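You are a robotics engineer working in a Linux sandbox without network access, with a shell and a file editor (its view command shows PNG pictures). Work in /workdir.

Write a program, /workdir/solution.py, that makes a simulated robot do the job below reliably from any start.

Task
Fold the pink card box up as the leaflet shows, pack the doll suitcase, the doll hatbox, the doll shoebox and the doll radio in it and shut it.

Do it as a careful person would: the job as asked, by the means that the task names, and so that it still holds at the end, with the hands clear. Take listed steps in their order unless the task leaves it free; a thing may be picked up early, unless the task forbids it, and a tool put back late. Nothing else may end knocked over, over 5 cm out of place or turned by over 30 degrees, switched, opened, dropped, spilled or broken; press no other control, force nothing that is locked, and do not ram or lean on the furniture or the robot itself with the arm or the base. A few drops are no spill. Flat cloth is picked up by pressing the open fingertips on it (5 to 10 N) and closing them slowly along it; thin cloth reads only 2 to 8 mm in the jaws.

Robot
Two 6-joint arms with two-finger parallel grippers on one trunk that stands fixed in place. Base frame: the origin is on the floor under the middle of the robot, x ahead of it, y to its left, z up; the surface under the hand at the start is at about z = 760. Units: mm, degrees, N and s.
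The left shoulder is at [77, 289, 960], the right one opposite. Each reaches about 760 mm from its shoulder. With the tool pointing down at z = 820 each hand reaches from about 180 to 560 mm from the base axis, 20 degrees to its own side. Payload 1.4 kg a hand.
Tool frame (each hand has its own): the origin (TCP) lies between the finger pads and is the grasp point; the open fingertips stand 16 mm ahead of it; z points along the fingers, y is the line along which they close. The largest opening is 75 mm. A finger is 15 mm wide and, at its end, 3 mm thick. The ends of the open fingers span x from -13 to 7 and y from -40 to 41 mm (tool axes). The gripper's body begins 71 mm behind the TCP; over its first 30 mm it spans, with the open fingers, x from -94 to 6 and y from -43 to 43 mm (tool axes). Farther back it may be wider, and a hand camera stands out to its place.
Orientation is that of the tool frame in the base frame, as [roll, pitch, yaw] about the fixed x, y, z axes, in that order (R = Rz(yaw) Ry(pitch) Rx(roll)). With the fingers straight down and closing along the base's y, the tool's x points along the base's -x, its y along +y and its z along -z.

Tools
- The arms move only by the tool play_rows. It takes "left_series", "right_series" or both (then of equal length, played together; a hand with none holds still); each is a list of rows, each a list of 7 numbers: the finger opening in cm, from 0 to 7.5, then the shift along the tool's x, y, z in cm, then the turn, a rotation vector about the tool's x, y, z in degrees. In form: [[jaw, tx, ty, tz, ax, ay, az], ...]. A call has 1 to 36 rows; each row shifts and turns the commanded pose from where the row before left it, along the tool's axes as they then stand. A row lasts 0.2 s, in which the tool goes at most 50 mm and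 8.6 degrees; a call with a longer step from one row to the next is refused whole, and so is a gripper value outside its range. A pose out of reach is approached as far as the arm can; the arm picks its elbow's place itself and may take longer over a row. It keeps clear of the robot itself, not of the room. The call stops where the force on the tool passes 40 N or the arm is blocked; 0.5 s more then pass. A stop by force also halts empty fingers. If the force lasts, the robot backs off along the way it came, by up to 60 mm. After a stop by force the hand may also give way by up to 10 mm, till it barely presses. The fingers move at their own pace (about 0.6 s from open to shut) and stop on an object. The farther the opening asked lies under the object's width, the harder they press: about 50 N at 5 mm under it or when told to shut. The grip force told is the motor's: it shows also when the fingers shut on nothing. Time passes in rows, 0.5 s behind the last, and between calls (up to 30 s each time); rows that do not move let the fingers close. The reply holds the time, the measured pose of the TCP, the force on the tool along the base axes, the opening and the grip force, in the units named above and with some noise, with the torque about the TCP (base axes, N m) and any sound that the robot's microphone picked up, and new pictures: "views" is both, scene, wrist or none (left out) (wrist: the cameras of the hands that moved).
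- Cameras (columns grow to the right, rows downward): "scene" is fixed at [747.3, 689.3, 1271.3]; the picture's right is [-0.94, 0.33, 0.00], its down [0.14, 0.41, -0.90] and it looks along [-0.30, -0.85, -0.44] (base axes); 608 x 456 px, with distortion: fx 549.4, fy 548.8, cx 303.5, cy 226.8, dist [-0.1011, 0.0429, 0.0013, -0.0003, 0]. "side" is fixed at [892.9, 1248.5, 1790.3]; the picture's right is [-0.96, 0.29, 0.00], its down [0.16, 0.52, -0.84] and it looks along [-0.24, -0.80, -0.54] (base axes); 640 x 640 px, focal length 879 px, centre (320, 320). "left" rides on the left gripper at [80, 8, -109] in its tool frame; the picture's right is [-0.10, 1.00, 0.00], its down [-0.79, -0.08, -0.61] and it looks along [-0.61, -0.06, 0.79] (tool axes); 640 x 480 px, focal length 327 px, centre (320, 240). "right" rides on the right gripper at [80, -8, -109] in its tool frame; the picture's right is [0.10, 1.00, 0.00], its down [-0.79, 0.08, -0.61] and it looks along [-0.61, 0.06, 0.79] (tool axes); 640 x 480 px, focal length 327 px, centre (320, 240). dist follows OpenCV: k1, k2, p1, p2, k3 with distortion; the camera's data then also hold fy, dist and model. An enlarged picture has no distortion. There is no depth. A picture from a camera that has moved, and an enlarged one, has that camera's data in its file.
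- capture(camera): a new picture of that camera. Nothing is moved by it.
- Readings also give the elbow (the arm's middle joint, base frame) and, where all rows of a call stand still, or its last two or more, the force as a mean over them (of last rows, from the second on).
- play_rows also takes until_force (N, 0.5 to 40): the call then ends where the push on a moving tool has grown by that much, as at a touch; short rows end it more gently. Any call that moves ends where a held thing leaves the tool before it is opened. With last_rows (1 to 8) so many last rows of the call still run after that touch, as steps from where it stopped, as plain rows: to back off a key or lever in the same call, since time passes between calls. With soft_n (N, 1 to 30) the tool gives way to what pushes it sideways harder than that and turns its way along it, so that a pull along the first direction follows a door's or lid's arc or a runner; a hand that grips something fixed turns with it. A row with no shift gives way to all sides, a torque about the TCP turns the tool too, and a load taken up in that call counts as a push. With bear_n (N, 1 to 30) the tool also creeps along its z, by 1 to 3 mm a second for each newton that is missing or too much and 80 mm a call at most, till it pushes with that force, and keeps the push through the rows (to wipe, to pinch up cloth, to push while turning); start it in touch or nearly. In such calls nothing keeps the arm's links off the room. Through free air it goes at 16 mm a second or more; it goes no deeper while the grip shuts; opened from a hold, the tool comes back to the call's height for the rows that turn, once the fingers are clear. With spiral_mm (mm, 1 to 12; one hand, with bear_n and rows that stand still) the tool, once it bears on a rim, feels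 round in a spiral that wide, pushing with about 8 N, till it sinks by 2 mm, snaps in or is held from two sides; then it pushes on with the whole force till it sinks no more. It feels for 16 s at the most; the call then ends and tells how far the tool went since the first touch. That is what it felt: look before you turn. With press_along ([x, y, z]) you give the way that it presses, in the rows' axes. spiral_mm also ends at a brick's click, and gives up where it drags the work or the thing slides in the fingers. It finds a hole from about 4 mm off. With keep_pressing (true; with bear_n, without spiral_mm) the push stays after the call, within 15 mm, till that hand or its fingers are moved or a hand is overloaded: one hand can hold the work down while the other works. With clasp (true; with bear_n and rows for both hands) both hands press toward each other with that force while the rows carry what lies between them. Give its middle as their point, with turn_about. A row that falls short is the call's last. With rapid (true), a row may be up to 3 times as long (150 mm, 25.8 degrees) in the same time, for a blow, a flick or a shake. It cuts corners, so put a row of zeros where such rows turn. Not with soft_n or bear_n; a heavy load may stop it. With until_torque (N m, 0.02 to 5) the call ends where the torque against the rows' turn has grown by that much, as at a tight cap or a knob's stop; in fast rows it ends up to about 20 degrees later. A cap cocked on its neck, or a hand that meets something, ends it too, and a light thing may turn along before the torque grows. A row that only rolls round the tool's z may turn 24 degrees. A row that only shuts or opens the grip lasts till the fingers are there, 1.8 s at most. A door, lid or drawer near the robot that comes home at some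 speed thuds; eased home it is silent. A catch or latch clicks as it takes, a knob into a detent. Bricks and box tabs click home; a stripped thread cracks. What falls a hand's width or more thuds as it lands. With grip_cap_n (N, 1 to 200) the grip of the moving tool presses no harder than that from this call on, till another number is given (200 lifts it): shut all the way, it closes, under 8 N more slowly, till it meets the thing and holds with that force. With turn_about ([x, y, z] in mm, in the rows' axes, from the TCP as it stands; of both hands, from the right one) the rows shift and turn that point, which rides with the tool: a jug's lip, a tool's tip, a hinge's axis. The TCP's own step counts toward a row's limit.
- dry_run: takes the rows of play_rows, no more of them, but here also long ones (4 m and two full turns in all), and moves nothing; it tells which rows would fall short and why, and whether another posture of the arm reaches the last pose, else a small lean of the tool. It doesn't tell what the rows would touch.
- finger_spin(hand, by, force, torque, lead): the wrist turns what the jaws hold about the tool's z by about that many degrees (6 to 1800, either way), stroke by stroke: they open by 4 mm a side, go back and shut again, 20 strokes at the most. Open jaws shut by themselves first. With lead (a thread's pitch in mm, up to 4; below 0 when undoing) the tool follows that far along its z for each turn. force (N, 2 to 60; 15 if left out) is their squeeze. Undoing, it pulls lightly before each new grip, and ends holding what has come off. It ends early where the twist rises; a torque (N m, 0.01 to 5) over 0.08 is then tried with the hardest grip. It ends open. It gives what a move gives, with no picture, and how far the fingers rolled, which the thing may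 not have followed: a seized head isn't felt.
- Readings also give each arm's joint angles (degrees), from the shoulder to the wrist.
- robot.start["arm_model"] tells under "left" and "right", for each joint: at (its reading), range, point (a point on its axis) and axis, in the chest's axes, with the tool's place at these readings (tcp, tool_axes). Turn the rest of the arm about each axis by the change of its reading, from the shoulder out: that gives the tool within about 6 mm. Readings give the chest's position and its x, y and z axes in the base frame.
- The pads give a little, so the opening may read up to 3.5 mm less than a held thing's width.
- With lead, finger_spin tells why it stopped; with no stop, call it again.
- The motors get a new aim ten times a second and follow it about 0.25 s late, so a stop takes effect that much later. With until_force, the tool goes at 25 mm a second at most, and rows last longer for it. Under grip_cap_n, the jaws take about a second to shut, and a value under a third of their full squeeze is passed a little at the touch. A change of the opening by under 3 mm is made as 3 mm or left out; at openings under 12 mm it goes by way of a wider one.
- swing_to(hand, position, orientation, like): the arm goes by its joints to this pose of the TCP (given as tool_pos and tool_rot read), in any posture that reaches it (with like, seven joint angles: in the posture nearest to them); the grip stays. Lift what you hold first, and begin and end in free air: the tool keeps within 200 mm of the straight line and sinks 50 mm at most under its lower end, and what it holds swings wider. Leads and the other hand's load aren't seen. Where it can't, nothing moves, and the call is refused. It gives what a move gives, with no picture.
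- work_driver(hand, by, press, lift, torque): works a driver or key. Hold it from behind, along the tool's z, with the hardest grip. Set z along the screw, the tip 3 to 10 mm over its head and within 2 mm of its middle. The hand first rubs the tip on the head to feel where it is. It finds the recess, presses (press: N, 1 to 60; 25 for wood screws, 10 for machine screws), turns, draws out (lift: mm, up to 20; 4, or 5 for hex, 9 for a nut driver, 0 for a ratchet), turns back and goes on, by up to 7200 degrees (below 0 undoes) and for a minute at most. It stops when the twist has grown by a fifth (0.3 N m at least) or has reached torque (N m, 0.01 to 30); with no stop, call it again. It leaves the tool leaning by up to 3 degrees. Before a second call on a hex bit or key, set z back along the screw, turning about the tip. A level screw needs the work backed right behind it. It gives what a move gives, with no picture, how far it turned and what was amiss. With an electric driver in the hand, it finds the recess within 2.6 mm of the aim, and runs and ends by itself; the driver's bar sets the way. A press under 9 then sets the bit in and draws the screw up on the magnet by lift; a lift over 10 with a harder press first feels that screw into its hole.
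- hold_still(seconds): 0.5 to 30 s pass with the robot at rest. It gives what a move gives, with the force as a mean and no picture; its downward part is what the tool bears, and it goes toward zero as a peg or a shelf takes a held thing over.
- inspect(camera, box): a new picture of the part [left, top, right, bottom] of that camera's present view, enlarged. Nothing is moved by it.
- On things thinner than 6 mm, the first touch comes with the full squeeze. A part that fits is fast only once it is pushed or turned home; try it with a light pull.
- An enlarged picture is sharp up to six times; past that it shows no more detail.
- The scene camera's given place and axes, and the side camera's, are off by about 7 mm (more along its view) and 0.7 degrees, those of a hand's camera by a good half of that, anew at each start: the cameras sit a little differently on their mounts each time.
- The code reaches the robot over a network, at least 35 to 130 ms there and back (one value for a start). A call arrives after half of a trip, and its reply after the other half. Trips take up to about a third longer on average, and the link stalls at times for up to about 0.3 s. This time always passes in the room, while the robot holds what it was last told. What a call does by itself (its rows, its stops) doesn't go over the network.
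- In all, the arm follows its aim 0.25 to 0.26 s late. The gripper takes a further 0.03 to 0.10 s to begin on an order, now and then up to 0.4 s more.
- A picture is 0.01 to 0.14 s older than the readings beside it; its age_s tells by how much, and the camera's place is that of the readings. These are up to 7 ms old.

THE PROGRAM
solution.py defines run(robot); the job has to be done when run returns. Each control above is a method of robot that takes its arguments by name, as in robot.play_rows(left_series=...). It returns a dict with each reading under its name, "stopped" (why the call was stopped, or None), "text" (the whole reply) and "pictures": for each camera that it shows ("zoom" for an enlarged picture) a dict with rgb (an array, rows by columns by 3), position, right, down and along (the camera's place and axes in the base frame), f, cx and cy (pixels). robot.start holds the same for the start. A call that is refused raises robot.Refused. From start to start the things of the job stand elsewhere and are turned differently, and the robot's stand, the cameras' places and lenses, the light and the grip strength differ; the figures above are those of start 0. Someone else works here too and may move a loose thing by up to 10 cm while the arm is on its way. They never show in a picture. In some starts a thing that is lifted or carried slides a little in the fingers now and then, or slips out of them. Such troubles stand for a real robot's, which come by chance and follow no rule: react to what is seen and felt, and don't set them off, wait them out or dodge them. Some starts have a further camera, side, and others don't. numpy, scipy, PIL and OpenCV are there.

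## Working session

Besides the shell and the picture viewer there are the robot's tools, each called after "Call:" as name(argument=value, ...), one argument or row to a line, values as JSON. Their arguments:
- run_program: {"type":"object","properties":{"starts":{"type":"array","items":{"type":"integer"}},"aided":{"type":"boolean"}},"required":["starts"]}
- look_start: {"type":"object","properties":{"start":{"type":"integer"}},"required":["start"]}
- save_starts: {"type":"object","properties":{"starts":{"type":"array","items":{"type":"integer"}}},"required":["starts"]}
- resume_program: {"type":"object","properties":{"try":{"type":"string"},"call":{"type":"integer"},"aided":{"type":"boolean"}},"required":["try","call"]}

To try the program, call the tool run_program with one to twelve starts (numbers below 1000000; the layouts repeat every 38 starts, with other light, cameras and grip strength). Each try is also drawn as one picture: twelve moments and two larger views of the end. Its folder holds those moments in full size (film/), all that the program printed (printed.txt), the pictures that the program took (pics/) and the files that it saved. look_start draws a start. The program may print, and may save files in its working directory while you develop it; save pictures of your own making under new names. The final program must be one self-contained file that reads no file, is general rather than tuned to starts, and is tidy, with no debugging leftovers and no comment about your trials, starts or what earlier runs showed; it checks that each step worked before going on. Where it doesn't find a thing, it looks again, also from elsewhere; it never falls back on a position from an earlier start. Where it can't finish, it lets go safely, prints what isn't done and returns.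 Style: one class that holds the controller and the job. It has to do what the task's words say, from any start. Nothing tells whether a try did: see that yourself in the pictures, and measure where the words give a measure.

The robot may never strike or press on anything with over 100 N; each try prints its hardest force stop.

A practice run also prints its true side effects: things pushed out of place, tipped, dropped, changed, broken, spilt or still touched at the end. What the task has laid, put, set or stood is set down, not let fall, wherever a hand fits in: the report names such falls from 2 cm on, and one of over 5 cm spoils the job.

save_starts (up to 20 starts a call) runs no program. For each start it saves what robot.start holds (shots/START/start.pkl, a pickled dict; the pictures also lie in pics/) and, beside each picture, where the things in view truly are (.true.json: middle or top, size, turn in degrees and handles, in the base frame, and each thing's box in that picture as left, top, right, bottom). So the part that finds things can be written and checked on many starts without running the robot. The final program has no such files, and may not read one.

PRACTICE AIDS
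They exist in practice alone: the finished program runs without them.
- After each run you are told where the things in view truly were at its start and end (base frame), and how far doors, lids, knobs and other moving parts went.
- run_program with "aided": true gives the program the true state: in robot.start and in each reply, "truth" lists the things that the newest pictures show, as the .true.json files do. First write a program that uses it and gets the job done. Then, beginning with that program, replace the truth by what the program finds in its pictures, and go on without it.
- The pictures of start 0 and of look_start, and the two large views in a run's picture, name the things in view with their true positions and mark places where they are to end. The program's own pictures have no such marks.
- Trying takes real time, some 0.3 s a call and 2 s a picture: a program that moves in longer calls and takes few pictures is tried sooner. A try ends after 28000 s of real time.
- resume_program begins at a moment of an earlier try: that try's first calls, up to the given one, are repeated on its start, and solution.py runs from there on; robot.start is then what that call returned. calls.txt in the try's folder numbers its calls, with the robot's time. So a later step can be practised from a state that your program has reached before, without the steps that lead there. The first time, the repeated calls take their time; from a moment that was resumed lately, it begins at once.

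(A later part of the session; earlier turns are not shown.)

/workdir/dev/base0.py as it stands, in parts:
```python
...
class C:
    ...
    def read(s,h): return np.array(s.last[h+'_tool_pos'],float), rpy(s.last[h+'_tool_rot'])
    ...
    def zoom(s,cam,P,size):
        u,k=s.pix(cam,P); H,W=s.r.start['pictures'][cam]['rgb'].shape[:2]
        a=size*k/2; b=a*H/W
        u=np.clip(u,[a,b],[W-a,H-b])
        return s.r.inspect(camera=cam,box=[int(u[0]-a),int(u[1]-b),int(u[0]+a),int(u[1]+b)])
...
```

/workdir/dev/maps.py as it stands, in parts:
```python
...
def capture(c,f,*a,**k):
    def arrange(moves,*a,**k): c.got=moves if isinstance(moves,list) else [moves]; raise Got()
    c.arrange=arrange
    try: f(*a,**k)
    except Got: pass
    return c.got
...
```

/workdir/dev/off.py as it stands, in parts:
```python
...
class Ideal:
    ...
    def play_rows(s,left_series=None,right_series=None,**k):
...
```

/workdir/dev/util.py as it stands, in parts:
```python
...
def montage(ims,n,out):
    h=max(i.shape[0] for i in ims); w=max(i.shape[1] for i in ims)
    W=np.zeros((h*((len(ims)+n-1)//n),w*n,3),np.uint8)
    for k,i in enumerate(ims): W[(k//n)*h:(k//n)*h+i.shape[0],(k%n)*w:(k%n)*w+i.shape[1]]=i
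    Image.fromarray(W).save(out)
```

View /workdir/dev/a.png

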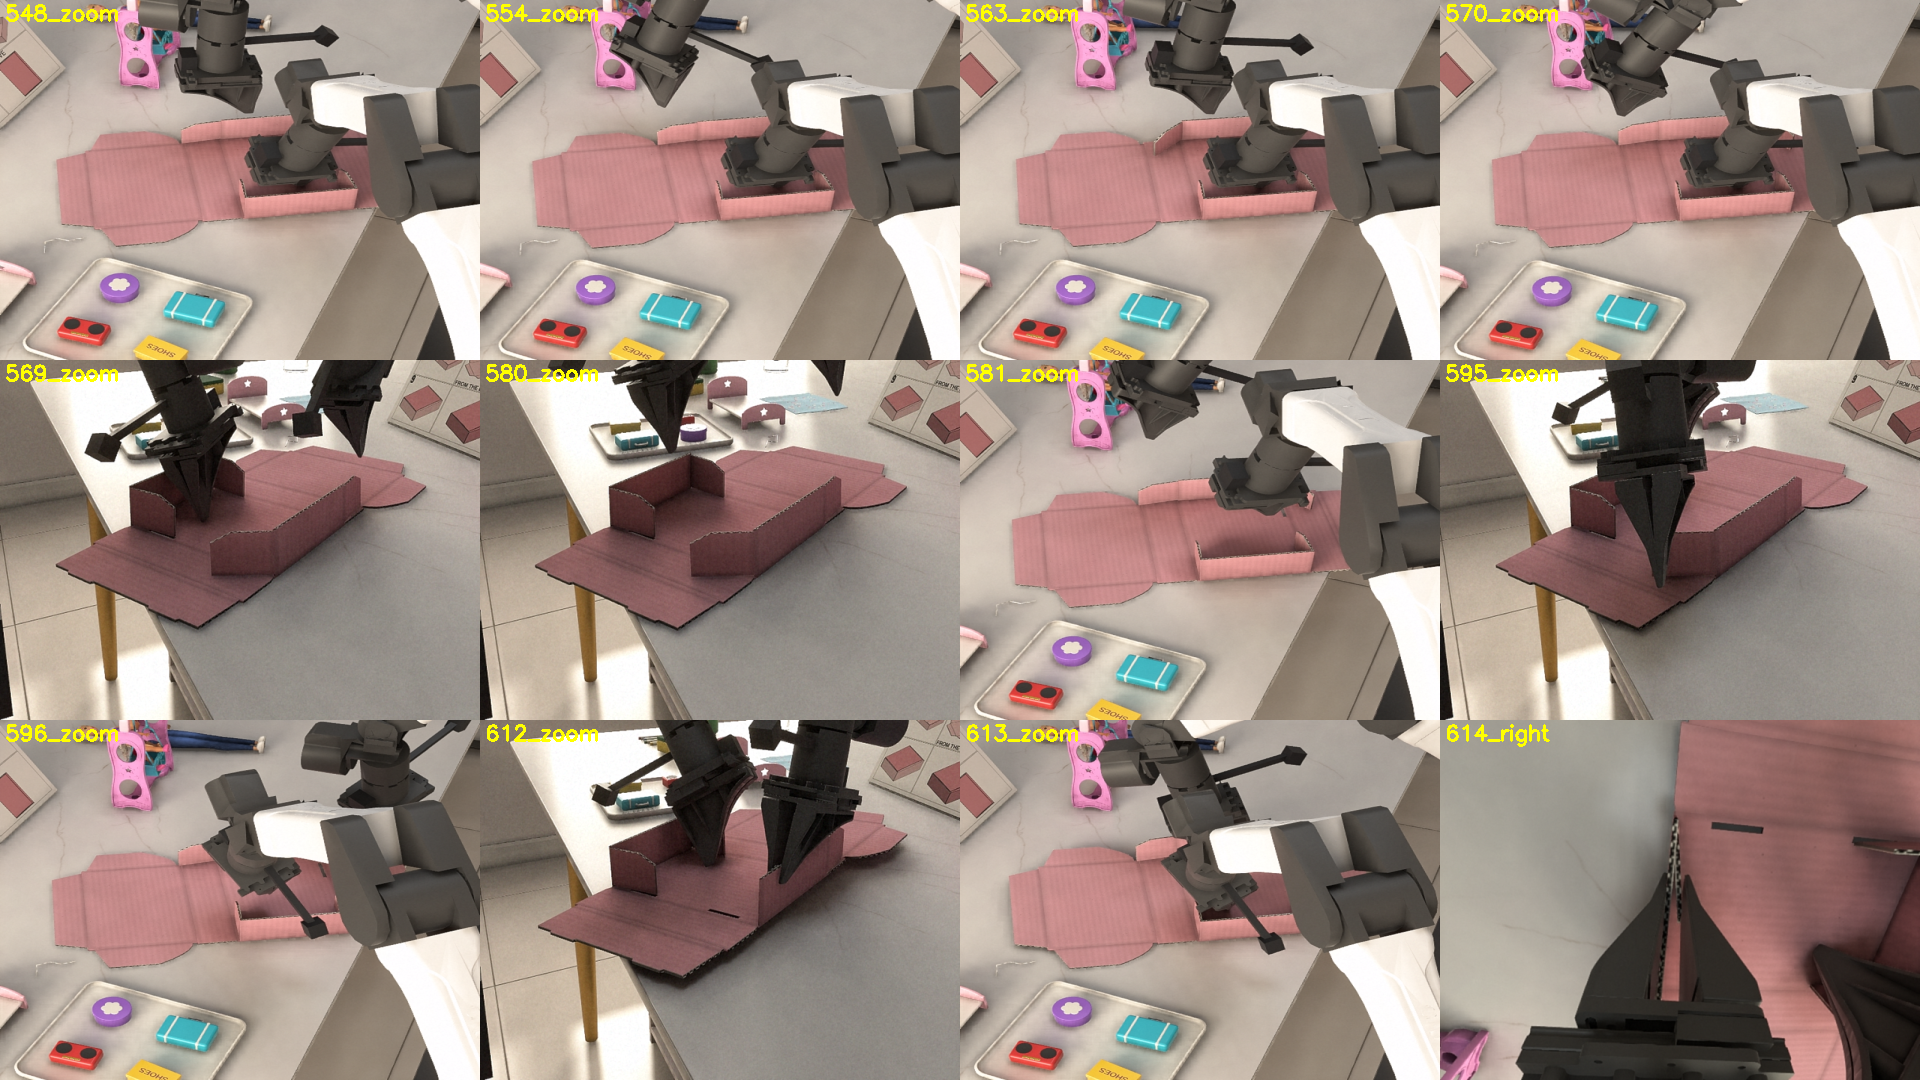

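View /workdir/dev/b.png

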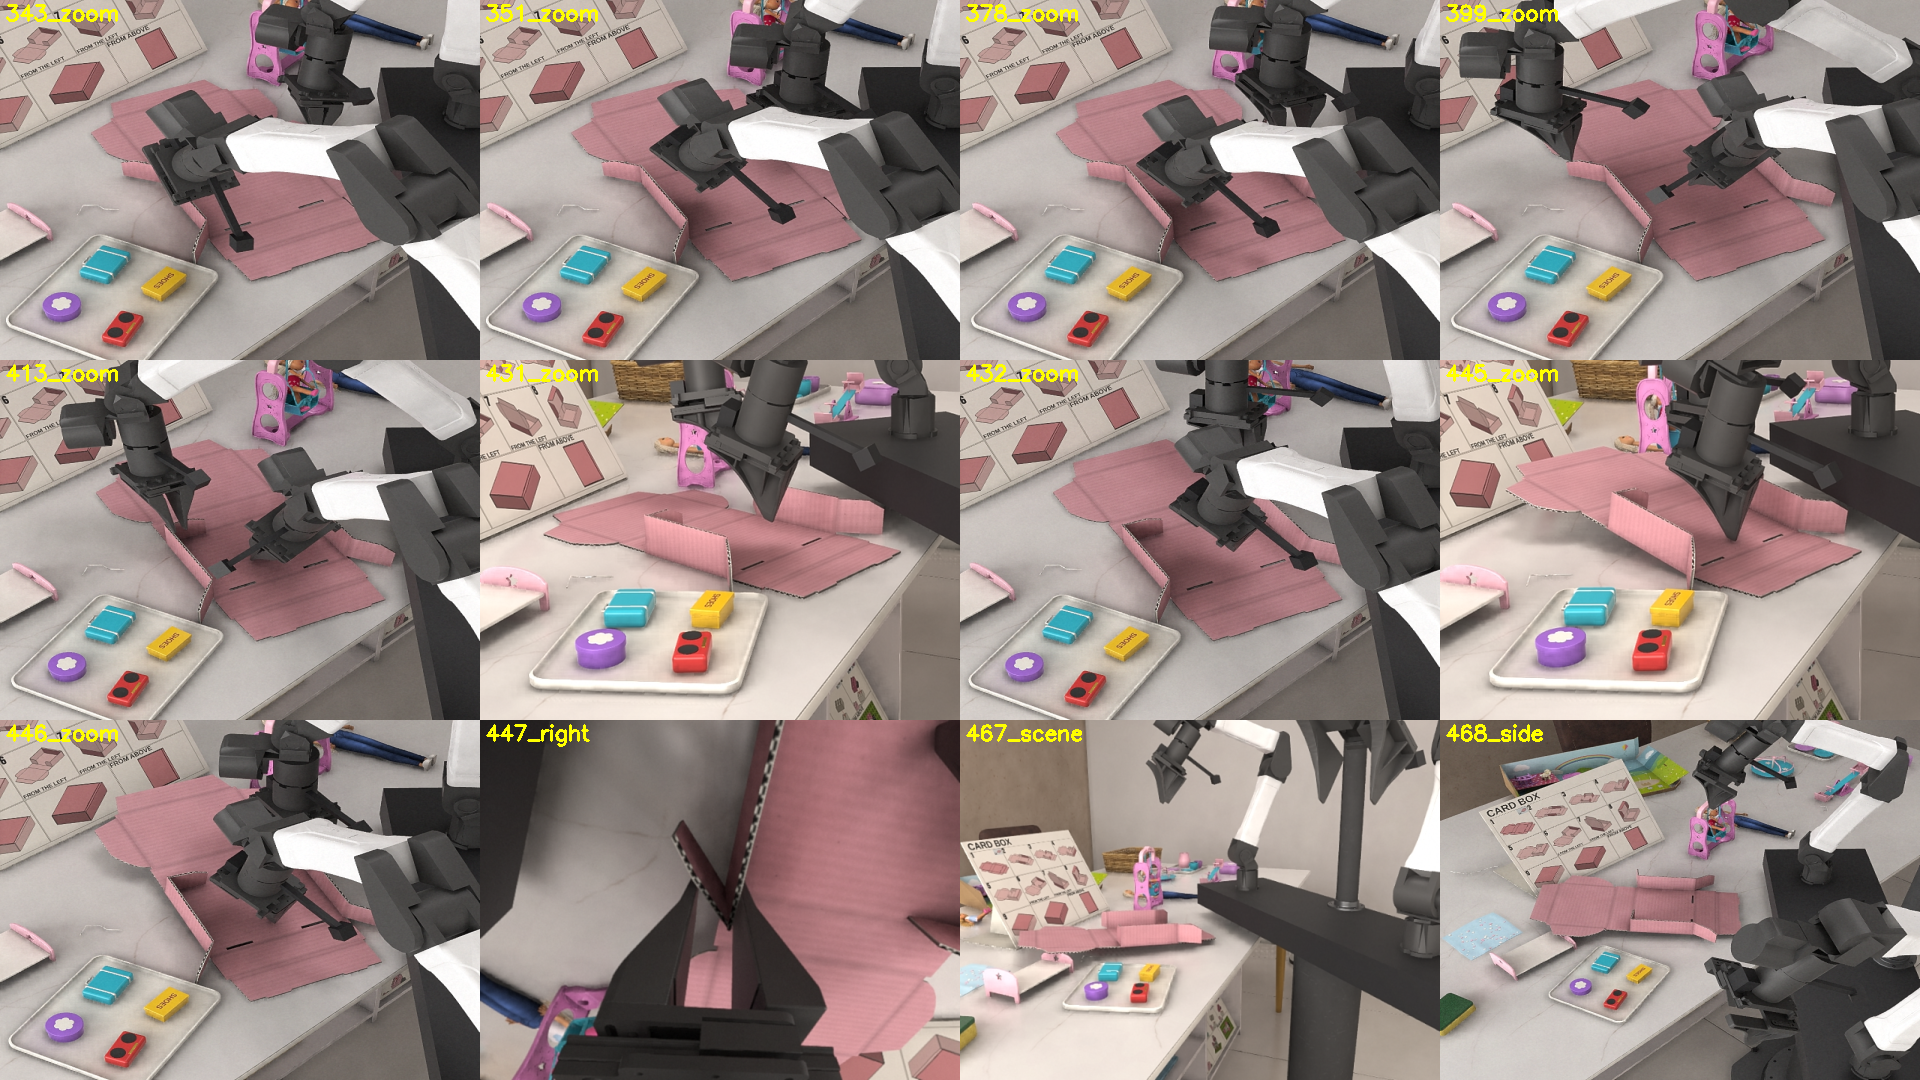

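```bash
cd /workdir; python - <<'E'
import re
s=open('src/c_job.py').read()+open('src/b_core.py').read()
for n in ('touching','ear_move','fold_ear','steer','play','send','heed_stop','travel','stay','rows'):
    m=re.search(r'    def '+n+r'\(.*?(?=\n    (?:def |@|# ---)|\Z)',s,re.S); print(m[0])
E
for s in 423 426; do echo $s; done; sed -n 549,567p runs/099_start423/calls.txt | head -3; ls runs/099_start423
```

```text
    def touching(self, name, spots, shapes, axes, side=0):
        """Where a fingertip is when its finger just touches a panel's outer face, over these spots of the panel and
        in these shapes, and the points of the panel that it touches. Side names the finger, or is 0 for both."""
        balls, k = hand_balls(0), NUMBER[name]
        finger = balls[(balls[:, 3] == 0) & (balls[:, 2] > -46), :3] - TIP
        mine = np.outer(np.broadcast_to(side, len(axes)), finger[:, 1]) >= 0
        axes, tips, contacts = np.broadcast_to(axes, (len(axes), len(shapes), 3, 3)), [], []
        for i, ((x, y, gap), (turns, shifts)) in enumerate(zip(spots, shapes)):
            flat = finger @ np.swapaxes(axes[:, i], 1, 2) @ turns[k] + [x, y, 0]
            first = np.where((outside(name, flat) < 0) & mine, flat[..., 2], -99).argmax(1)
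            contacts.append(flat[np.arange(len(flat)), first])
            tips.append(turns[k] @ [x, y, 0] + shifts[k] - np.outer(contacts[-1][:, 2] + gap, turns[k][:, 2]))
        return np.stack(tips, 1), np.stack(contacts, 1)

    def ear_move(self, name):
        """A move that swings an ear in and pinches it on its side. Unless the other ear props the side, it is
        pushed near its foot, or the side would tip in and the ear's corner catch on the floor."""
        (sx, sy), wall, start = np.sign(PANELS[name][3][0]), PANELS[name][0], min(self.angle(name), 70)
        propped = max(self.angle(ear + name[-1]) for ear in ('ear', 'rear') if ear != name[:-1]) > 70
        angles = np.r_[start, start, [a for a in (-20, 5, 30, 55, 80, 105, 130, 155, 180) if a > start + 5]]
        heights = np.interp(angles, [80, 130], [28 if propped else 18, 33])
        spots = np.c_[sx * (96.5 + heights), sy * np.interp(angles, [55, 130], [112, 104]), np.r_[12, 12, 0 * angles[3:], -6]]
        shapes = [self.shape(**{name: a, wall: np.interp(a, [30, 105], [88, 92])}) for a in angles]
        axes, side, merit = self.upright(-sx * X, (0, 0), 45, 2000)
        twist = self.random.uniform(-1, 1, (len(axes), 3)) * [20, 25, 50] * self.random.random((len(axes), 1))
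        axes = turn(twist[:, None] * np.interp(angles, [30, 105], [1, 0])[:, None]) @ axes[:, None]
        tips, contacts = self.touching(name, spots, shapes, axes, side)
        high, far = (abs(contacts[..., :2]) - [96.5, 68.3]).T
        tipping = (high / np.maximum(far, 1))[(angles > 0) & (angles < 100)].mean(0)
        merit = .6 * merit - (4 if propped else 20) * tipping - .02 * np.linalg.norm(twist, axis=1)
        jaws = np.clip(98 - sx * tips[..., 0] + np.interp(angles, [30, 55, 80, 180], [-50, -20, 12, -4]), 0, 75)
        places = tips - apply(axes, finger_tip(side[:, None], jaws))
        places[:, 0] += (68 - heights[0]) * Z
        forces = 2 * np.c_[-sx * cos(angles), -sy * sin(angles), 0 * angles] * (angles < 170)[:, None]
        return SimpleNamespace(places=places, axes=axes, openings=jaws, jaws=np.median(jaws, 0), shapes=shapes, merit=merit,
                               touch=(wall,), skip=(name,), forces=forces, name=name, propped=propped,
                               region=np.add(((-70, -75), (70, 75)), (0, 25 * sy)).tolist(), press=-20 * Z)

    def fold_ear(self, moves, _):
        """Folds an ear so far that it springs back to square."""
        hand, move = self.arrange(moves)
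        self.follow(hand, move.places[1], move.axes[1], move.openings[1], step=9)
        self.follow(hand, move.places[2:], move.axes[2:], move.openings[2:], move.forces[2:], step=6)
        place = move.places[-1] * [0, 1, 1] + np.sign(move.places[-1, 0]) * (89 if move.propped else 96) * X
        self.follow(hand, [place, place + 36 * Z], jaws=12, step=6)
        self.look(**{move.name: 90})

    def steer(self, hand, move, keys):
        """Follows some of a move's poses one by one, and learns how much of its forces the card really takes."""
        forces, share = move.forces, 1
        for k in keys:
            self.follow(hand, move.places[k], move.axes[k], move.jaws[k], share * forces[k], step=5)
            (place, axes), (goal, goal_axes) = self.tool(hand), self.tool(hand, self.goal[hand])
            aside, aside_axes = self.tool(hand, self.goal[hand] + self.push(hand, self.goal[hand], forces[k]))
            ahead, given = (forces[k] @ (p + a @ TIP - goal - goal_axes @ TIP) for p, a in ((place, axes), (aside, aside_axes)))
            share = np.clip(share - .8 * ahead / given, .5, 1.7)
            self.trace('share', share)

    def play(self, hand, goals, jaws, extra=0., resumes=3):
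        """Moves a hand as far as its rows are in reach. It goes on if card merely slips out between open fingers."""
        jaws, extra = np.broadcast_to(jaws, len(goals)), np.broadcast_to(extra, (len(goals), 6))
        rows, numbers = self.rows(hand, goals, jaws, extra)
        for first in range(0, len(rows), 36):
            part = rows[first:first + 36]
            short = re.search(r'fall short: rows? (\d+).*', self.robot.dry_run(**{hand + '_series': part})['text'])
            part = part[:int(short[1]) - 1] if short else part
            if part and not self.send(hand, part):
                slip = re.search(r'row (\d+).*left the tool', self.reply['stopped'])
                done = slip and numbers[first + min(int(slip[1]), len(part)) - 1]
                if not (slip and resumes and jaws[done] > 3):
                    raise Stopped(f"the {hand} arm was stopped: {self.reply['stopped']}")
                if self.hold and self.hold.hand != hand:
                    self.pin(self.hold, self.hold.press)
                return self.play(hand, goals[done:], jaws[done:], extra[done:], resumes - 1)
            if short:
                self.stay(hand)
                raise Stopped(f'the {hand} arm would {short[0]}')
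        self.goal[hand] = goals[-1]

    def send(self, hand, rows, **options):
        """Plays rows and tells whether they ran to their end."""
        self.reply = self.robot.play_rows(**{hand + '_series': rows}, **options)
        self.clicks += self.reply['text'].count('click')
        for row in np.array(rows):
            place, axes = self.aim[hand]
            self.aim[hand], self.jaw[hand] = (place + 10 * axes @ row[1:4], axes @ turn(row[4:])), 10 * row[0]
        return self.heed_stop()

    def heed_stop(self):
        """After a stop, both hands rest where they have got to. Tells whether the last move ran to its end."""
        for hand in SIDE if self.reply['stopped'] else ():
            self.stay(hand)
            self.aim[hand] = forward(hand, self.reading(hand))
        return not self.reply['stopped']

    def travel(self, hand, way, jaw):
        """Takes a hand through free air, by way of these joint readings. Its fingers move once they are clear."""
        stops, goals = [self.reading(hand), *way], []
        for a, b in zip(stops[:-1], stops[1:]):
            if goals and np.array_equal(a, b):
                continue
            places, axes = forward(hand, np.linspace(a, b, 9))
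            length = np.linalg.norm(np.diff(places, axis=0), axis=1).max() * 8
            swing = np.linalg.norm(turn_of(np.swapaxes(axes[:-1], 1, 2) @ axes[1:]), axis=1).max() * 8
            count = int(max(length / 34, swing / 6)) + 2
            share = np.linspace(0, 1, count + 1)[1:, None]
            goals += list(a + (b - a) * (share - .1 * sin(360 * share)))
        clear = np.min([self.clearance(hand, np.array(goals), opening) for opening in np.linspace(jaw, self.jaw[hand], 3)], 0)
        self.play(hand, goals, np.where(np.arange(len(goals)) < np.argmax(clear >= min(clear.max(), 10)), self.jaw[hand], jaw))
        if shift_by(hand, goals[-1], self.reading(hand) - goals[-1]) > 9:
            self.aim_anew(hand)

    def stay(self, hand):
        """Takes the pose that a hand has got to as its goal, with no push, and gives its place."""
        self.goal[hand], self.force[hand] = self.reading(hand), 0 * Z
        return self.tool(hand)[0]

    def rows(self, hand, goals, jaws, extra):
        """Rows that lead the joints through these readings, with an allowance for their friction, and each row's goal."""
        rows, numbers, last, (old_place, old_axes) = [], [], self.goal[hand], self.aim[hand]
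        for i, (goal, jaw) in enumerate(zip(goals, jaws)):
            order = goal + self.drag[hand] * np.clip((goal - last) / .06, -1, 1) + extra[i]
            place, axes = forward(hand, np.clip(order, *(LIMITS + [1, -1]).T))
            swing = turn_of(old_axes.T @ axes)
            count = int(max(np.linalg.norm(place - old_place) / 48, np.linalg.norm(swing) / 8.4)) + 1
            for j in range(count):
                shift = (old_axes @ turn(swing * j / count)).T @ (place - old_place) / count
                rows.append([float(v) for v in (np.clip(jaw, 0, 75) / 10, *shift / 10, *swing / count)])
            numbers += [i] * count
            last, old_place, old_axes = goal, place, axes
        return rows, numbers

423
426
549 820.0 s inspect
550 820.1 s inspect
551 820.2 s capture
calls.txt
film
film.png
pics
printed.txt
solution.py
```

```bash
cd /workdir; grep -h -B1 -A12 "STEP \(rear\|ear\)" runs/098_start413/log.txt | cut -c1-190 | head -64
```

```text
ADVANCE call 323 ['rearL', 'rearR', 'earL', 'earR']
      STEP rearL
   chose right q [ 8.8 58.8 64.1 61.4 73.7 94.7] lean 16 at [-150.1   88.2   32.4] hold (array([ 14.5, -44.1,  18.8]), 8) 1s
325 l unpin tip [-41.1 -10.9  31.4] err [-0.2 -2.4 -2.6] F [-0.4  1.3 -1.4] w 0.0  t=474/578
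   look 15 n4 q46  off [-0.2 -1.5  0.3] 
337 l lead tip [ 15.8 -41.5  13.3] err [ 0.6 -1.6  1.3] F [ 0.7 -0.1  1.4] w 0.0  t=495/599
      miss [-0.6  1.6 -1.3]
339 l pin tip [ 16.8 -42.   -0.3] err [ 2.1 -3.5 -1.8] F [ 0.1  0.8 20.6] w 0.0  t=497/602
341 r fold_ear tip [-149.    84.5   17.4] err [ 0.9  0.4 -0.5] F [ 0.1 -0.9  0.7] w 0.0  t=499/605
343 r fold_ear tip [-96.2  36.4  37.8] err [3.2 3.  2.8] F [-0.7  1.8  1.1] w 7.5 sideL=89 rearL=172 t=507/619
345 r fold_ear tip [-95.8  35.5  66.7] err [ 0.2  2.1 -4.3] F [-1.  -0.5  0.6] w 12.3 sideL=88 rearL=94 t=509/623
   look 16 n3 q46 ['rearL'] off [-0.  -1.4  0.4] rearL:96/93 
   vantage ['rearL']
   look 17 n4 q46  off [-0.  -1.4  0.4] sideL:83/88 rearL:96/93 
ADVANCE call 351 ['rearR', 'earL', 'earR']
      STEP rearR
   chose right q [ -5.   15.2 143.6  30.6  70.6  29.3] lean 20 at [152.2  96.3  31.9] hold (array([ -9.5, -42. ,  19.7]), 17) 1s
353 l unpin tip [ 14.2 -40.9  31.6] err [-0.6 -2.4 -2.9] F [ 0.6 -0.4 -0.7] w 0.0  t=520/645
   look 18 n4 q47  off [-0.1 -1.6  0.4] 
365 l lead tip [ -8.6 -46.1  12.7] err [ 0.1 -1.6  0.7] F [-0.3 -1.5  0.1] w 0.0  t=533/659
      miss [-0.1  1.6 -0.7]
367 l pin tip [ -6.5 -50.2  -0.7] err [ 2.3 -7.  -2.5] F [ 0.7 -1.6 19.7] w 0.0  t=535/662
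369 r fold_ear tip [152.8  90.3  15.3] err [ 0.6 -0.8 -2.5] F [0.3 0.1 0.6] w 0.0  t=537/665
371 r fold_ear tip [93.7 35.5 33.5] err [-5.7  2.1 -1.5] F [-3.3  2.6 -0.8] w 6.9 sideR=89 rearR=172 t=545/679
373 r fold_ear tip [95.5 34.7 69.8] err [-0.5  1.3 -1.2] F [ 0.1  0.2 -1.9] w 12.0 sideR=86 rearR=93 t=547/684
   look 19 n3 q43 ['rearR'] off [ 0.  -1.7  0.5] rearR:90/93 
   vantage ['rearR']
   look 20 n4 q46  off [ 0.  -1.8  0.5] rearR:93/93 
ADVANCE call 379 ['earL', 'earR']
      STEP earL
   chose left q [36.  43.5 85.7 30.5 89.9 -7.8] lean 21 at [-141.9  -89.4   42.6] hold (array([ 7.3, 44.5, 18.5]), 18) 1s
381 l unpin tip [ -9.5 -46.1  31.2] err [-0.6 -2.7 -3.5] F [-0.3 -0.4  0. ] w 0.0  t=558/705
   look 21 n4 q49  off [ 0.  -1.8  0.5] 
393 r lead tip [ 6.4 38.3  8.7] err [ 1.7 -0.1 -3.3] F [ 0.6 -0.3  0.6] w 0.0  t=575/722
      miss [-1.7  0.1  3.3]
395 r lead tip [ 4.  39.3 11.4] err [ 0.7  0.9 -3.2] F [ 0.8  0.1 -1.7] w 0.0  t=576/723
      miss [ 0.7 -1.   0.6]
397 r pin tip [13.3 41.9 -0.9] err [ 9.5  4.2 -4.5] F [ 2.   0.7 23.5] w 0.0  t=578/726
399 l fold_ear tip [-145.5  -88.2   28.1] err [-0.1 -2.8 -0.4] F [ 0.2 -1.2  0.5] w 0.0  t=580/729
401 l fold_ear tip [-96.5 -36.8  36.3] err [ 2.9 -4.9  1.1] F [ 3.2 -3.9  1.6] w 7.8 sideL=89 earL=172 t=587/743
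403 l fold_ear tip [-91.4 -35.8  67.4] err [-2.4 -3.9 -3.8] F [-1.8  3.5 -0.2] w 11.7 sideL=91 earL=94 t=589/748
   look 22 n3 q44  off [ 0.2 -1.4  0.5] sideL:87/91 earL:89/94 
ADVANCE call 406 ['earR']
      STEP earR
      STEP earR
      STEP earR
408 r unpin tip [ 3.  37.8 34.5] err [-1.1 -0.2 -2. ] F [ 0.9 -0.6 -1.5] w 0.0  t=595/761
   slide from [ 346.8 -100.9  198.7] to [ 391.2 -105.1  208.7] tilt 0 in 3 overlap [0. 0. 0.]
   chose right q [ 34.9  52.1  72.   60.   86.9 -72.3] lean 4 at [-98.5   5.5  34.9] hold None 0s
   look 23 n4 q46  off [ 0.6 -1.2  0.6] sideL:87/91 earL:89/94 
420 r haul tip [-98.    6.2  19.2] err [-0.4  0.9 -0.8] F [ 0.2 -0.3  0. ] w 36.0  t=621/790
422 r lead tip [-99.2   6.6  19.4] err [-1.6  0.6 -0.1] F [0.7 0.9 0.1] w 36.0  t=622/791
      miss [ 1.6 -0.6  0.1]
426 r haul tip [-98.3   5.3  20.3] err [-1.9  0.5  0.3] F [-2.3 -0.1  0.2] w 2.1 sideL=87 box [ 342.  -99. -162.] t=624/795
      likeness 0 1.0
429 r haul tip [-134.4    6.4   19.9] err [ 2.1  0.3 -0.2] F [4.  1.2 0.5] w 2.1 sideL=86 box [ 380. -102. -152.] t=626/803
      likeness 0 0.97
432 r lead tip [-135.1    6.6   19.6] err [ 1.4 -0.2  0. ] F [-3.6 -1.8  2. ] w 2.1  t=627/806
--
ADVANCE call 441 ['earR']
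      STEP earR
   chose right q [ 46.6  16.2 129.   38.5  93.5  83.3] lean 6 at [137.  -95.5  43.6] hold (array([-32. , -99.6,  18.2]), 48) 1s
   look 25 n4 q40  off [ 0.5 -0.9  0.2] 
453 l lead tip [-28.  -97.5  10.9] err [-1.5 -2.8 -1.1] F [ 0.4 -0.1  0.5] w 0.0  t=653/836
```

```bash
cd /workdir; python - <<'E'
import glob,re,numpy as np
for s,n in ((423,612),(426,445)):
    d=f'runs/099_start{s}'; z=sorted(int(f.split('/')[-1].split('_')[0]) for f in glob.glob(d+'/pics/*zoom.png'))
    ins=[l.split()[0] for l in open(d+'/calls.txt') if 'inspect' in l]; print(s,len(z),len(ins),'release call',int(ins[z.index(n)])-1)
rows={}
for f in glob.glob('runs/0[89]*_start*/log.txt'):
    last={};est={}
    for l in open(f):
        for k,v in re.findall(r'(r?ear[LR])=(-?\d+)',l): last[k]=int(v)
        for k,v in re.findall(r'(r?ear[LR]):(-?\d+)/',l): est[k]=int(v)
        m=re.search(r'fold_ear',l)
        m2=re.search(r'STEP (r?ear[LR])',l)
        if m2: step=m2[1]; fresh=True
        if m and fresh: fresh=False; rows.setdefault(step,[]).append(last.get(step,0))
for k,v in rows.items(): print(k,len(v),np.percentile(v,[0,3,10,50,90]))
E
cd dev; python - <<'E'
from util import *
ims=[]
for n in ('378_zoom','432_zoom','431_zoom','434_right','433_left','401_right'):
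    im=np.array(Image.open(f'/workdir/runs/099_start426/pics/{n}.png').convert('RGB')); im=cv2.resize(im,(640,480)); cv2.putText(im,n,(5,20),0,.7,(255,255,0),2); ims.append(im)
montage(ims,3,'b.png')
E
cat > probe_open.py <<'E'
def run(robot):
    def show(tag, r):
        seen = {}
        for cam in ('side', 'scene', 'right', 'left'):
            for t in robot.capture(camera=cam).get('truth', []): seen[t['name'].replace('pink card box', '').strip()] = t
        print(tag, 'w', r['right_grip_width'], 'F', r['right_contact_force'], r['left_contact_force'], r['stopped'], seen.get('', {}).get('centre'), 'tilt', seen.get('', {}).get('tilt'),
              [(n, seen[n].get('now')) for n in ('right side', 'right front ear', 'right back ear') if n in seen])
    show('held', robot.hold_still(seconds=.5))
    for w in (2.8, 4.4):
        show(w, robot.play_rows(right_series=[[w, 0, 0, 0, 0, 0, 0]] * 2, grip_cap_n=200))
E
cp probe_open.py ../solution.py
```

```text
423 143 143 release call 564
426 131 131 release call 404
rearL 100 [-43.  -43.  -42.  -40.    6.4]
rearR 67 [-43.  -43.  -43.  -42.   -8.6]
earL 62 [-43.  -43.  -42.  -42.  -26.8]
earR 59 [-43.  -43.  -43.  -42.  -15.4]
```

View /workdir/dev/b.png

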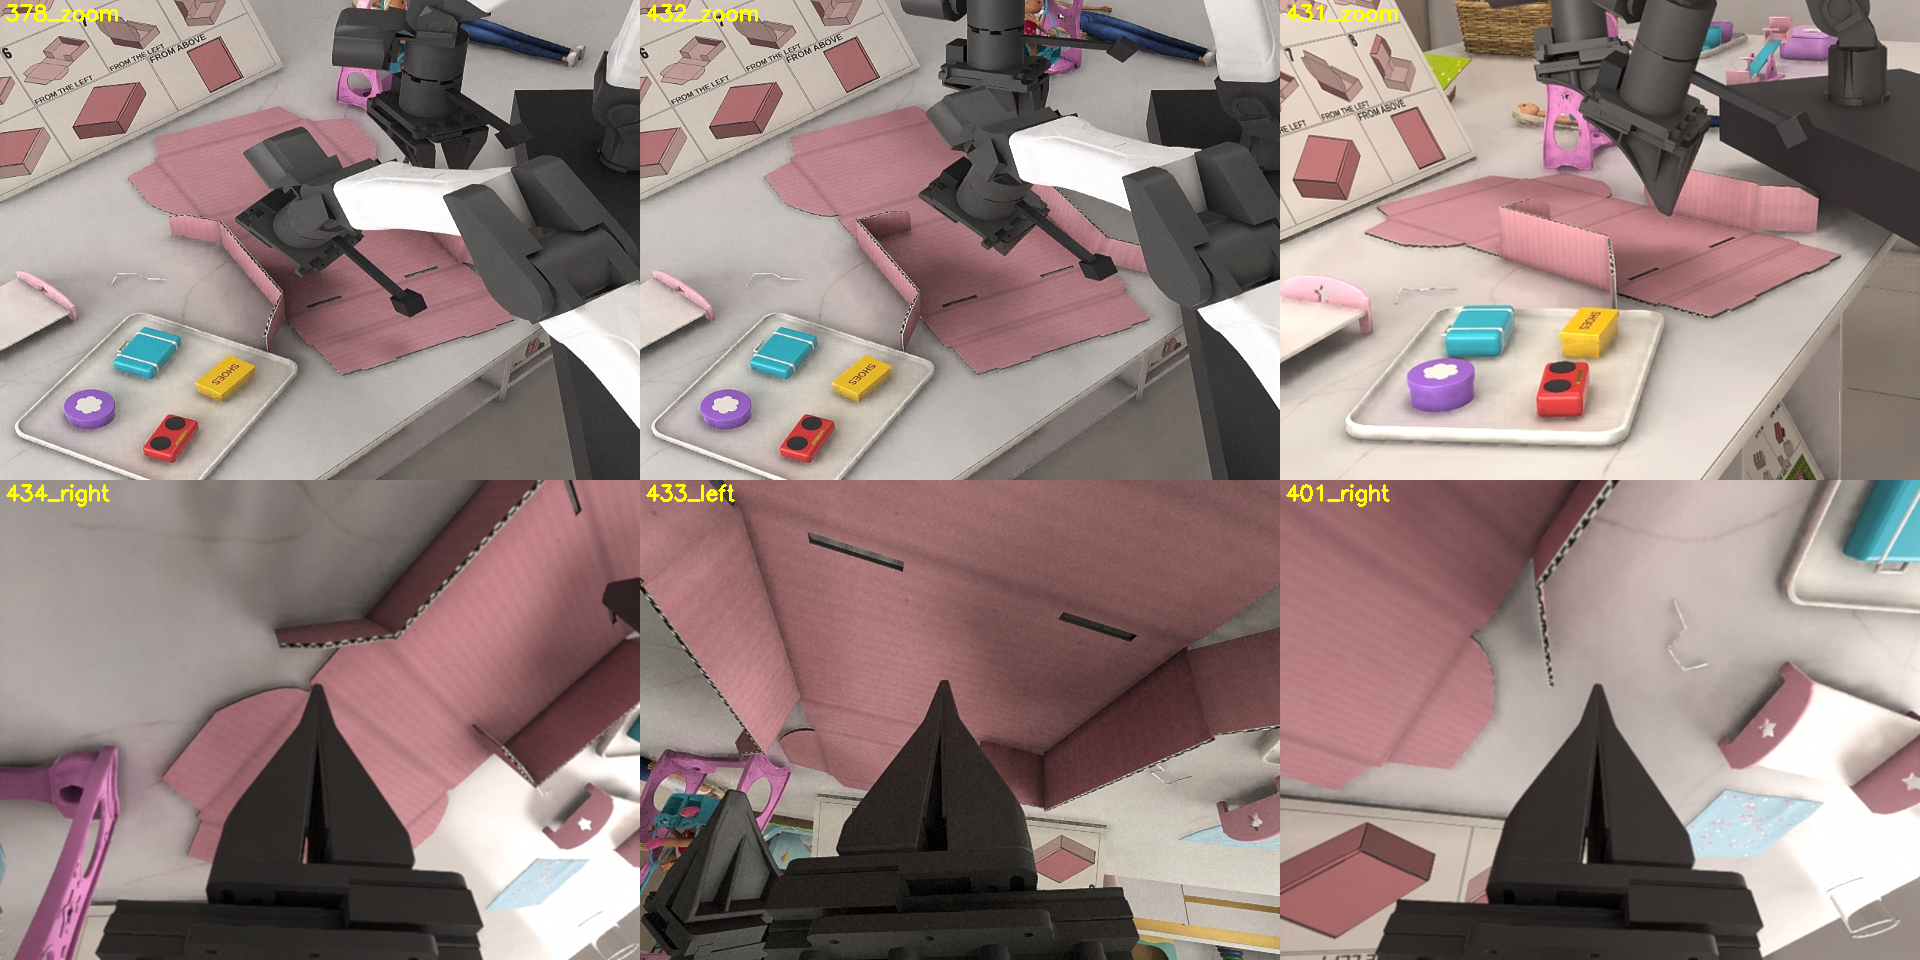

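Call:
resume_program(
  try="099_start423",
  call=564,
  aided=true,
)

```text
start 423: the program ran to its end; ended at 845 s after 15 calls; force stops 0; side effects: gift is still touched; picture: runs/100_start423/film.png
truly, at the start (base frame, mm): pink card box middle [416.0, -180.0, 761.0], turned -61.0 degrees; doll suitcase middle [409.0, 121.0, 773.0], turned 2.0 degrees; pink card box inside top [418.0, -179.0, 763.0], turned -61.0 degrees; doll hatbox middle [501.0, 121.0, 773.0], turned -2.0 degrees; doll shoebox middle [413.0, 207.0, 773.0], turned -9.0 degrees; doll radio middle [505.0, 203.0, 772.0], turned 4.0 degrees; pink card box left front ear middle [273.0, -120.0, 761.0], turned to -0.0 degrees (shut 90.0, open 0.0); pink card box front wall middle [332.0, -225.0, 761.0], turned to -0.0 degrees (shut 90.0, open 0.0); pink card box left side middle [359.0, -74.0, 761.0], turned to 0.0 degrees (shut 90.0, open 0.0); pink card box wall top middle [308.0, -239.0, 761.0], turned to -0.0 degrees (shut 90.0, open 0.0); pink card box inner wall middle [284.0, -251.0, 761.0], turned to -0.0 degrees (shut 90.0, open 0.0); pink card box left back ear middle [442.0, -28.0, 761.0], turned to 0.0 degrees (shut 90.0, open 0.0); pink card box back wall middle [500.0, -134.0, 761.0], turned to -0.0 degrees (shut 90.0, open 0.0); pink card box right front ear middle [388.0, -332.0, 761.0], turned to -0.0 degrees (shut 90.0, open 0.0); pink card box right side middle [474.0, -286.0, 761.0], turned to 0.0 degrees (shut 90.0, open 0.0); pink card box right back ear middle [557.0, -240.0, 761.0], turned to 0.0 degrees (shut 90.0, open 0.0)
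truly, at the end (base frame, mm): pink card box middle [412.0, -188.0, 761.0], turned -60.0 degrees; doll suitcase middle [409.0, 121.0, 773.0], turned 2.0 degrees; pink card box inside top [414.0, -187.0, 763.0], turned -60.0 degrees; doll hatbox middle [501.0, 121.0, 773.0], turned -2.0 degrees; doll shoebox middle [413.0, 207.0, 773.0], turned -9.0 degrees; doll radio middle [505.0, 203.0, 772.0], turned 4.0 degrees; pink card box left back ear middle [436.0, -95.0, 785.0], turned to 92.7 degrees (shut 90.0, open 0.0); pink card box left side middle [364.0, -105.0, 786.0], turned to 91.5 degrees (shut 90.0, open 0.0); pink card box right side middle [462.0, -274.0, 786.0], turned to 84.2 degrees (shut 90.0, open 0.0); pink card box right front ear middle [393.0, -280.0, 788.0], turned to 100.1 degrees (shut 90.0, open 0.0); pink card box back wall middle [495.0, -140.0, 762.0], turned to 0.5 degrees (shut 90.0, open 0.0); pink card box left front ear middle [322.0, -163.0, 785.0], turned to 95.4 degrees (shut 90.0, open 0.0); pink card box front wall middle [329.0, -236.0, 762.0], turned to 1.0 degrees (shut 90.0, open 0.0); pink card box right back ear middle [542.0, -223.0, 786.0], turned to 7.4 degrees (shut 90.0, open 0.0); pink card box wall top middle [306.0, -250.0, 762.0], turned to 0.1 degrees (shut 90.0, open 0.0); pink card box lid middle [573.0, -94.0, 762.0], turned to -0.7 degrees (shut 90.0, open 0.0)
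truly, parts that move: pink card box left front ear turns from 90 (shut) to 0 (open) degrees: -0 at the start, -78.9 to 172 on the way, 95.4 at the end; pink card box front wall turns from 90 (shut) to 0 (open) degrees: -0 at the start, -0 to 1 on the way, 1 at the end; pink card box left side turns from 90 (shut) to 0 (open) degrees: 0 at the start, 0 to 161.7 on the way, 91.5 at the end; pink card box wall top turns from 90 (shut) to 0 (open) degrees: -0 at the start, -0 to 0.2 on the way, 0.1 at the end; pink card box inner wall turns from 90 (shut) to 0 (open) degrees: -0 at the start, -0 to -0 on the way, -0 at the end; pink card box left back ear turns from 90 (shut) to 0 (open) degrees: 0 at the start, -78.9 to 172 on the way, 92.7 at the end; pink card box back wall turns from 90 (shut) to 0 (open) degrees: -0 at the start, -1.2 to 1 on the way, 0.5 at the end; pink card box right front ear turns from 90 (shut) to 0 (open) degrees: -0 at the start, -78.9 to 172 on the way, 100.1 at the end
held w 9.5 F [-0.4, -0.1, -8.4] [-1.0, 2.3, 22.0] None [412.0, -190.0, 767.0] tilt 3 [('right side', 85.1), ('right front ear', 172.0), ('right back ear', 7.5)]
2.8 w 27.6 F [3.3, 0.8, -0.2] [-1.1, 0.8, 19.8] None [412.0, -188.0, 761.0] tilt 0 [('right side', 84.2), ('right front ear', 100.1), ('right back ear', 7.4)]
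4.4 w 43.5 F [1.0, 1.2, 0.4] [-0.6, 0.7, 20.2] None [412.0, -188.0, 761.0] tilt 0 [('right side', 84.2), ('right front ear', 100.1), ('right back ear', 7.4)]
```

```bash
cd /workdir; cp dev/final_099.py solution.py
```

```text
(no output)
```

```bash
cd /workdir; cmp solution.py dev/final_099.py && echo same; grep -n "def " src/c_job.py | head -120
```

```text
same
4:    def options(self, hand, move, count):
40:    def pins(self, region):
52:    def holds(self, move):
62:    def card_clear(self, poses, move):
68:    def choose(self, moves):
71:        def helps(hand, k):
76:        def sequels(hand, k):
101:    def side_by_side(self, hand, move, q, held_q, merit, least):
116:    def arrange(self, moves):
137:    def confirm(self, *names):
144:    def bring(self, ends, margin=10):
166:    def pin(self, hold, press):
178:    def unpin(self):
186:    def upright(self, across, lean, pitch=35, count=1500):
195:    def edge_stroke(self, name, top, press=0, back=30):
216:    def lift_edge(self, hand, move):
231:    def squash(self, hand, move):
243:    def fold_flat(self, moves, _):
264:    def lead(self, hand, places, forces, tip, jaws=None, offset=0):
277:    def grip(self, name, shapes, slant=55, opening=36, pivot=False, count=2500, **more):
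292:    def take(self, hand, move, force=200):
296:    def let_go(self, hand, opening=36, way=45):
301:    def ajar_moves(self, name, tries):
316:    def tip(self, hand, move):
323:    def set_ajar(self, moves, _):
329:    def touching(self, name, spots, shapes, axes, side=0):
343:    def ear_move(self, name):
367:    def fold_ear(self, moves, _):
376:    def steer(self, hand, move, keys):
387:    def roll_move(self):
423:    def roll_front(self, moves, _):
437:    def seat_tabs(self, hand, seat):
460:    def tab_move(self):
469:    def prods(axes, direction, least, best):
479:    def back_moves(self, top=88):
485:    def break_back(self, moves, _):
494:    def on_panel(self, name, y, gap=0., **creases):
499:    def lid_move(self):
524:    def tuck_move(self, lid):
540:    def stand(self, hand, move, key, force):
547:    def step_on(self, hand, move):
562:    def lid_seen(self):
567:    def tuck_flap(self, hand, move):
594:    def shut_lid(self, moves, _):
620:    def leave_lid(self, hand):
627:    def press_move(self):
634:    def press_lid(self, moves, _):
641:    def item_frame(self, name):
646:    def put(self, name, foot, yaw):
650:    def packed(self, name, slack=16):
656:    def picks(self, name, count=4000):
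671:    def lays(self, name, feet, yaws, merit, touch, count=1500):
685:    def rake_moves(self, name, count=30000):
701:    def rake(self, moves):
715:    def pack_moves(self, name, count=6000):
729:    def spot(self, name, hand):
741:    def seek(self, name):
749:    def ferry(self, hand, end):
751:        def length(way):
762:    def carry(self, moves):
767:        def pick():
771:        def holding():
774:        def set_down(places, axes):
824:    def wall_grips(self, shapes):
828:    def within_reach(self, poses, moves, count=90):
851:    def chances(self, poses, moves):
853:        def chance(*moves, count=90):
856:        def with_help(move):
865:    def overlap(self, poses):
870:    def ways(self, stride, tilt):
895:    def make_room(self, groups):
910:    def best_place(self, groups, poses, cost, stride, breadth):
935:    def steps_in_reach(self, groups):
946:    def can(self, step):
953:    def way_back(cost, node):
961:    def shift_box(self, pose):
968:    def slide(self, poses, tilt):
974:            def grips(count):
995:    def haul(self, hand, move, steps, tilt):
1015:    def steps(self):
1017:        def task(name, done, moves, action, needs=None, **after):
1020:        def fold(name, least, rest, moves, action, title='', **more):
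1021:            def done():
1029:        def ajar(name):
1032:        def pack(name):
1033:            def done():
1056:    def advance(self, groups):
1072:    def withdraw(self):
1084:    def work(self):
1087:        def to_do():
```

```bash
cd /workdir; grep -n "def " src/b_core.py | head -120; grep -n "SWINGS" src/*.py
```

```text
34:    def __init__(self, robot):
52:    def reading(self, hand):
55:    def opening(self, hand):
58:    def angle(self, name):
61:    def angles(self, **changes):
67:    def shape(self, anchor='base', **changes):
74:    def supposing(self, pose=None, **creases):
82:    def box_frame(self, x=None):
86:    def arm_frame(self, hand, x=None):
94:    def tool(self, hand, q=None, x=None):
101:    def point(self, hand, tip):
106:    def joints(self, hand, place, tool):
113:    def mount(self, hand, x):
117:    def camera(self, picture, x):
127:    def arm_balls(self, hand, q, opening):
137:    def shoot(self, name, box=None):
142:    def develop(self, name, picture):
150:    def arm_mask(self, picture, x):
170:    def view(self, picture):
177:    def card_cover(self, views, pose, angles):
180:    def find_box(self, pictures):
195:    def settle(self, poses, pictures):
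212:    def find_items(self, names, pictures):
223:    def screened(self, view, place):
230:    def fit_item(self, name, views, pose, reach=45):
249:        def score(place):
259:    def find_wires(self, pictures):
269:    def map_room(self, pictures, wires):
300:    def edge_marks(self, picture, x, reach, mask):
323:    def edge_misses(self, picture, x, marks):
330:        def miss(p):
348:    def fit(self, picture, x, reaches, mask):
364:    def guesses(self, picture, mask, count):
375:    def study(self, picture, guesses=0):
389:    def study_fingers(self, hand, pictures):
394:            def pixel(x):
402:    def measure(self, miss, free, spread):
415:    def forget(self, which, spread):
419:    def doubt(self, which, spread):
424:    def card_gaps(self, centres, radii, frames, skip):
438:    def item_gap(self, name, points):
445:    def room_gaps(self, points):
450:    def gaps(self, hand, q, opening, frames=None, skip=(), other=None):
469:    def apart(self, hand, q, opening, other_q, other_opening):
477:    def beam_gap(self, hand, q):
483:    def clearance(self, hand, q, opening, **options):
486:    def raised(self, hand, q, opening, other):
494:    def way_between(self, hand, start, end, opening, margin, other, tries):
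496:        def free(a, b):
523:    def rows(self, hand, goals, jaws, extra):
538:    def play(self, hand, goals, jaws, extra=0., resumes=3):
559:    def send(self, hand, rows, **options):
568:    def heed_stop(self):
575:    def stay(self, hand):
580:    def clamp(self, hand, jaw, force=200):
587:    def travel(self, hand, way, jaw):
604:    def aim_anew(self, hand):
615:    def push(self, hand, q, force, tip=(0, 0, 15)):
621:    def follow(self, hand, places, axes=None, jaws=None, forces=0., tip=(0, 0, 15), step=4):
640:    def leans(self, most=60, count=6000):
648:    def lookouts(self, hand, low, high, steep, count=60000):
659:    def in_sight(axes, eyes, points):
664:    def outlooks(self, count):
683:    def survey(self, count):
686:    def tiles(self, name):
694:    def calibrate(self, hand, count=4):
706:    def look_around(self):
730:    def card_shown(self, picture):
734:    def close_up(self, name):
743:    def edge_view(self, picture):
756:    def locate(self, views, panels):
770:    def scan(self, views, names, inertia):
800:    def update(self, pictures, names, others):
817:    def idle_hands(self):
821:    def snapshots(self):
825:    def vantage(self, names, pictures):
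854:    def guess_lid(self, pictures):
861:    def look(self, **expected):
src/a_geom.py:234:SWINGS = np.array([(-45, 175) if 'ear' in name else (0, 96 if name in ('front', 'back', 'lid') else 120) for name in NAMES])
src/b_core.py:774:        panels, (least, most), old = CARRIED[:, creases].any(1), SWINGS[creases].T, self.angles()
```

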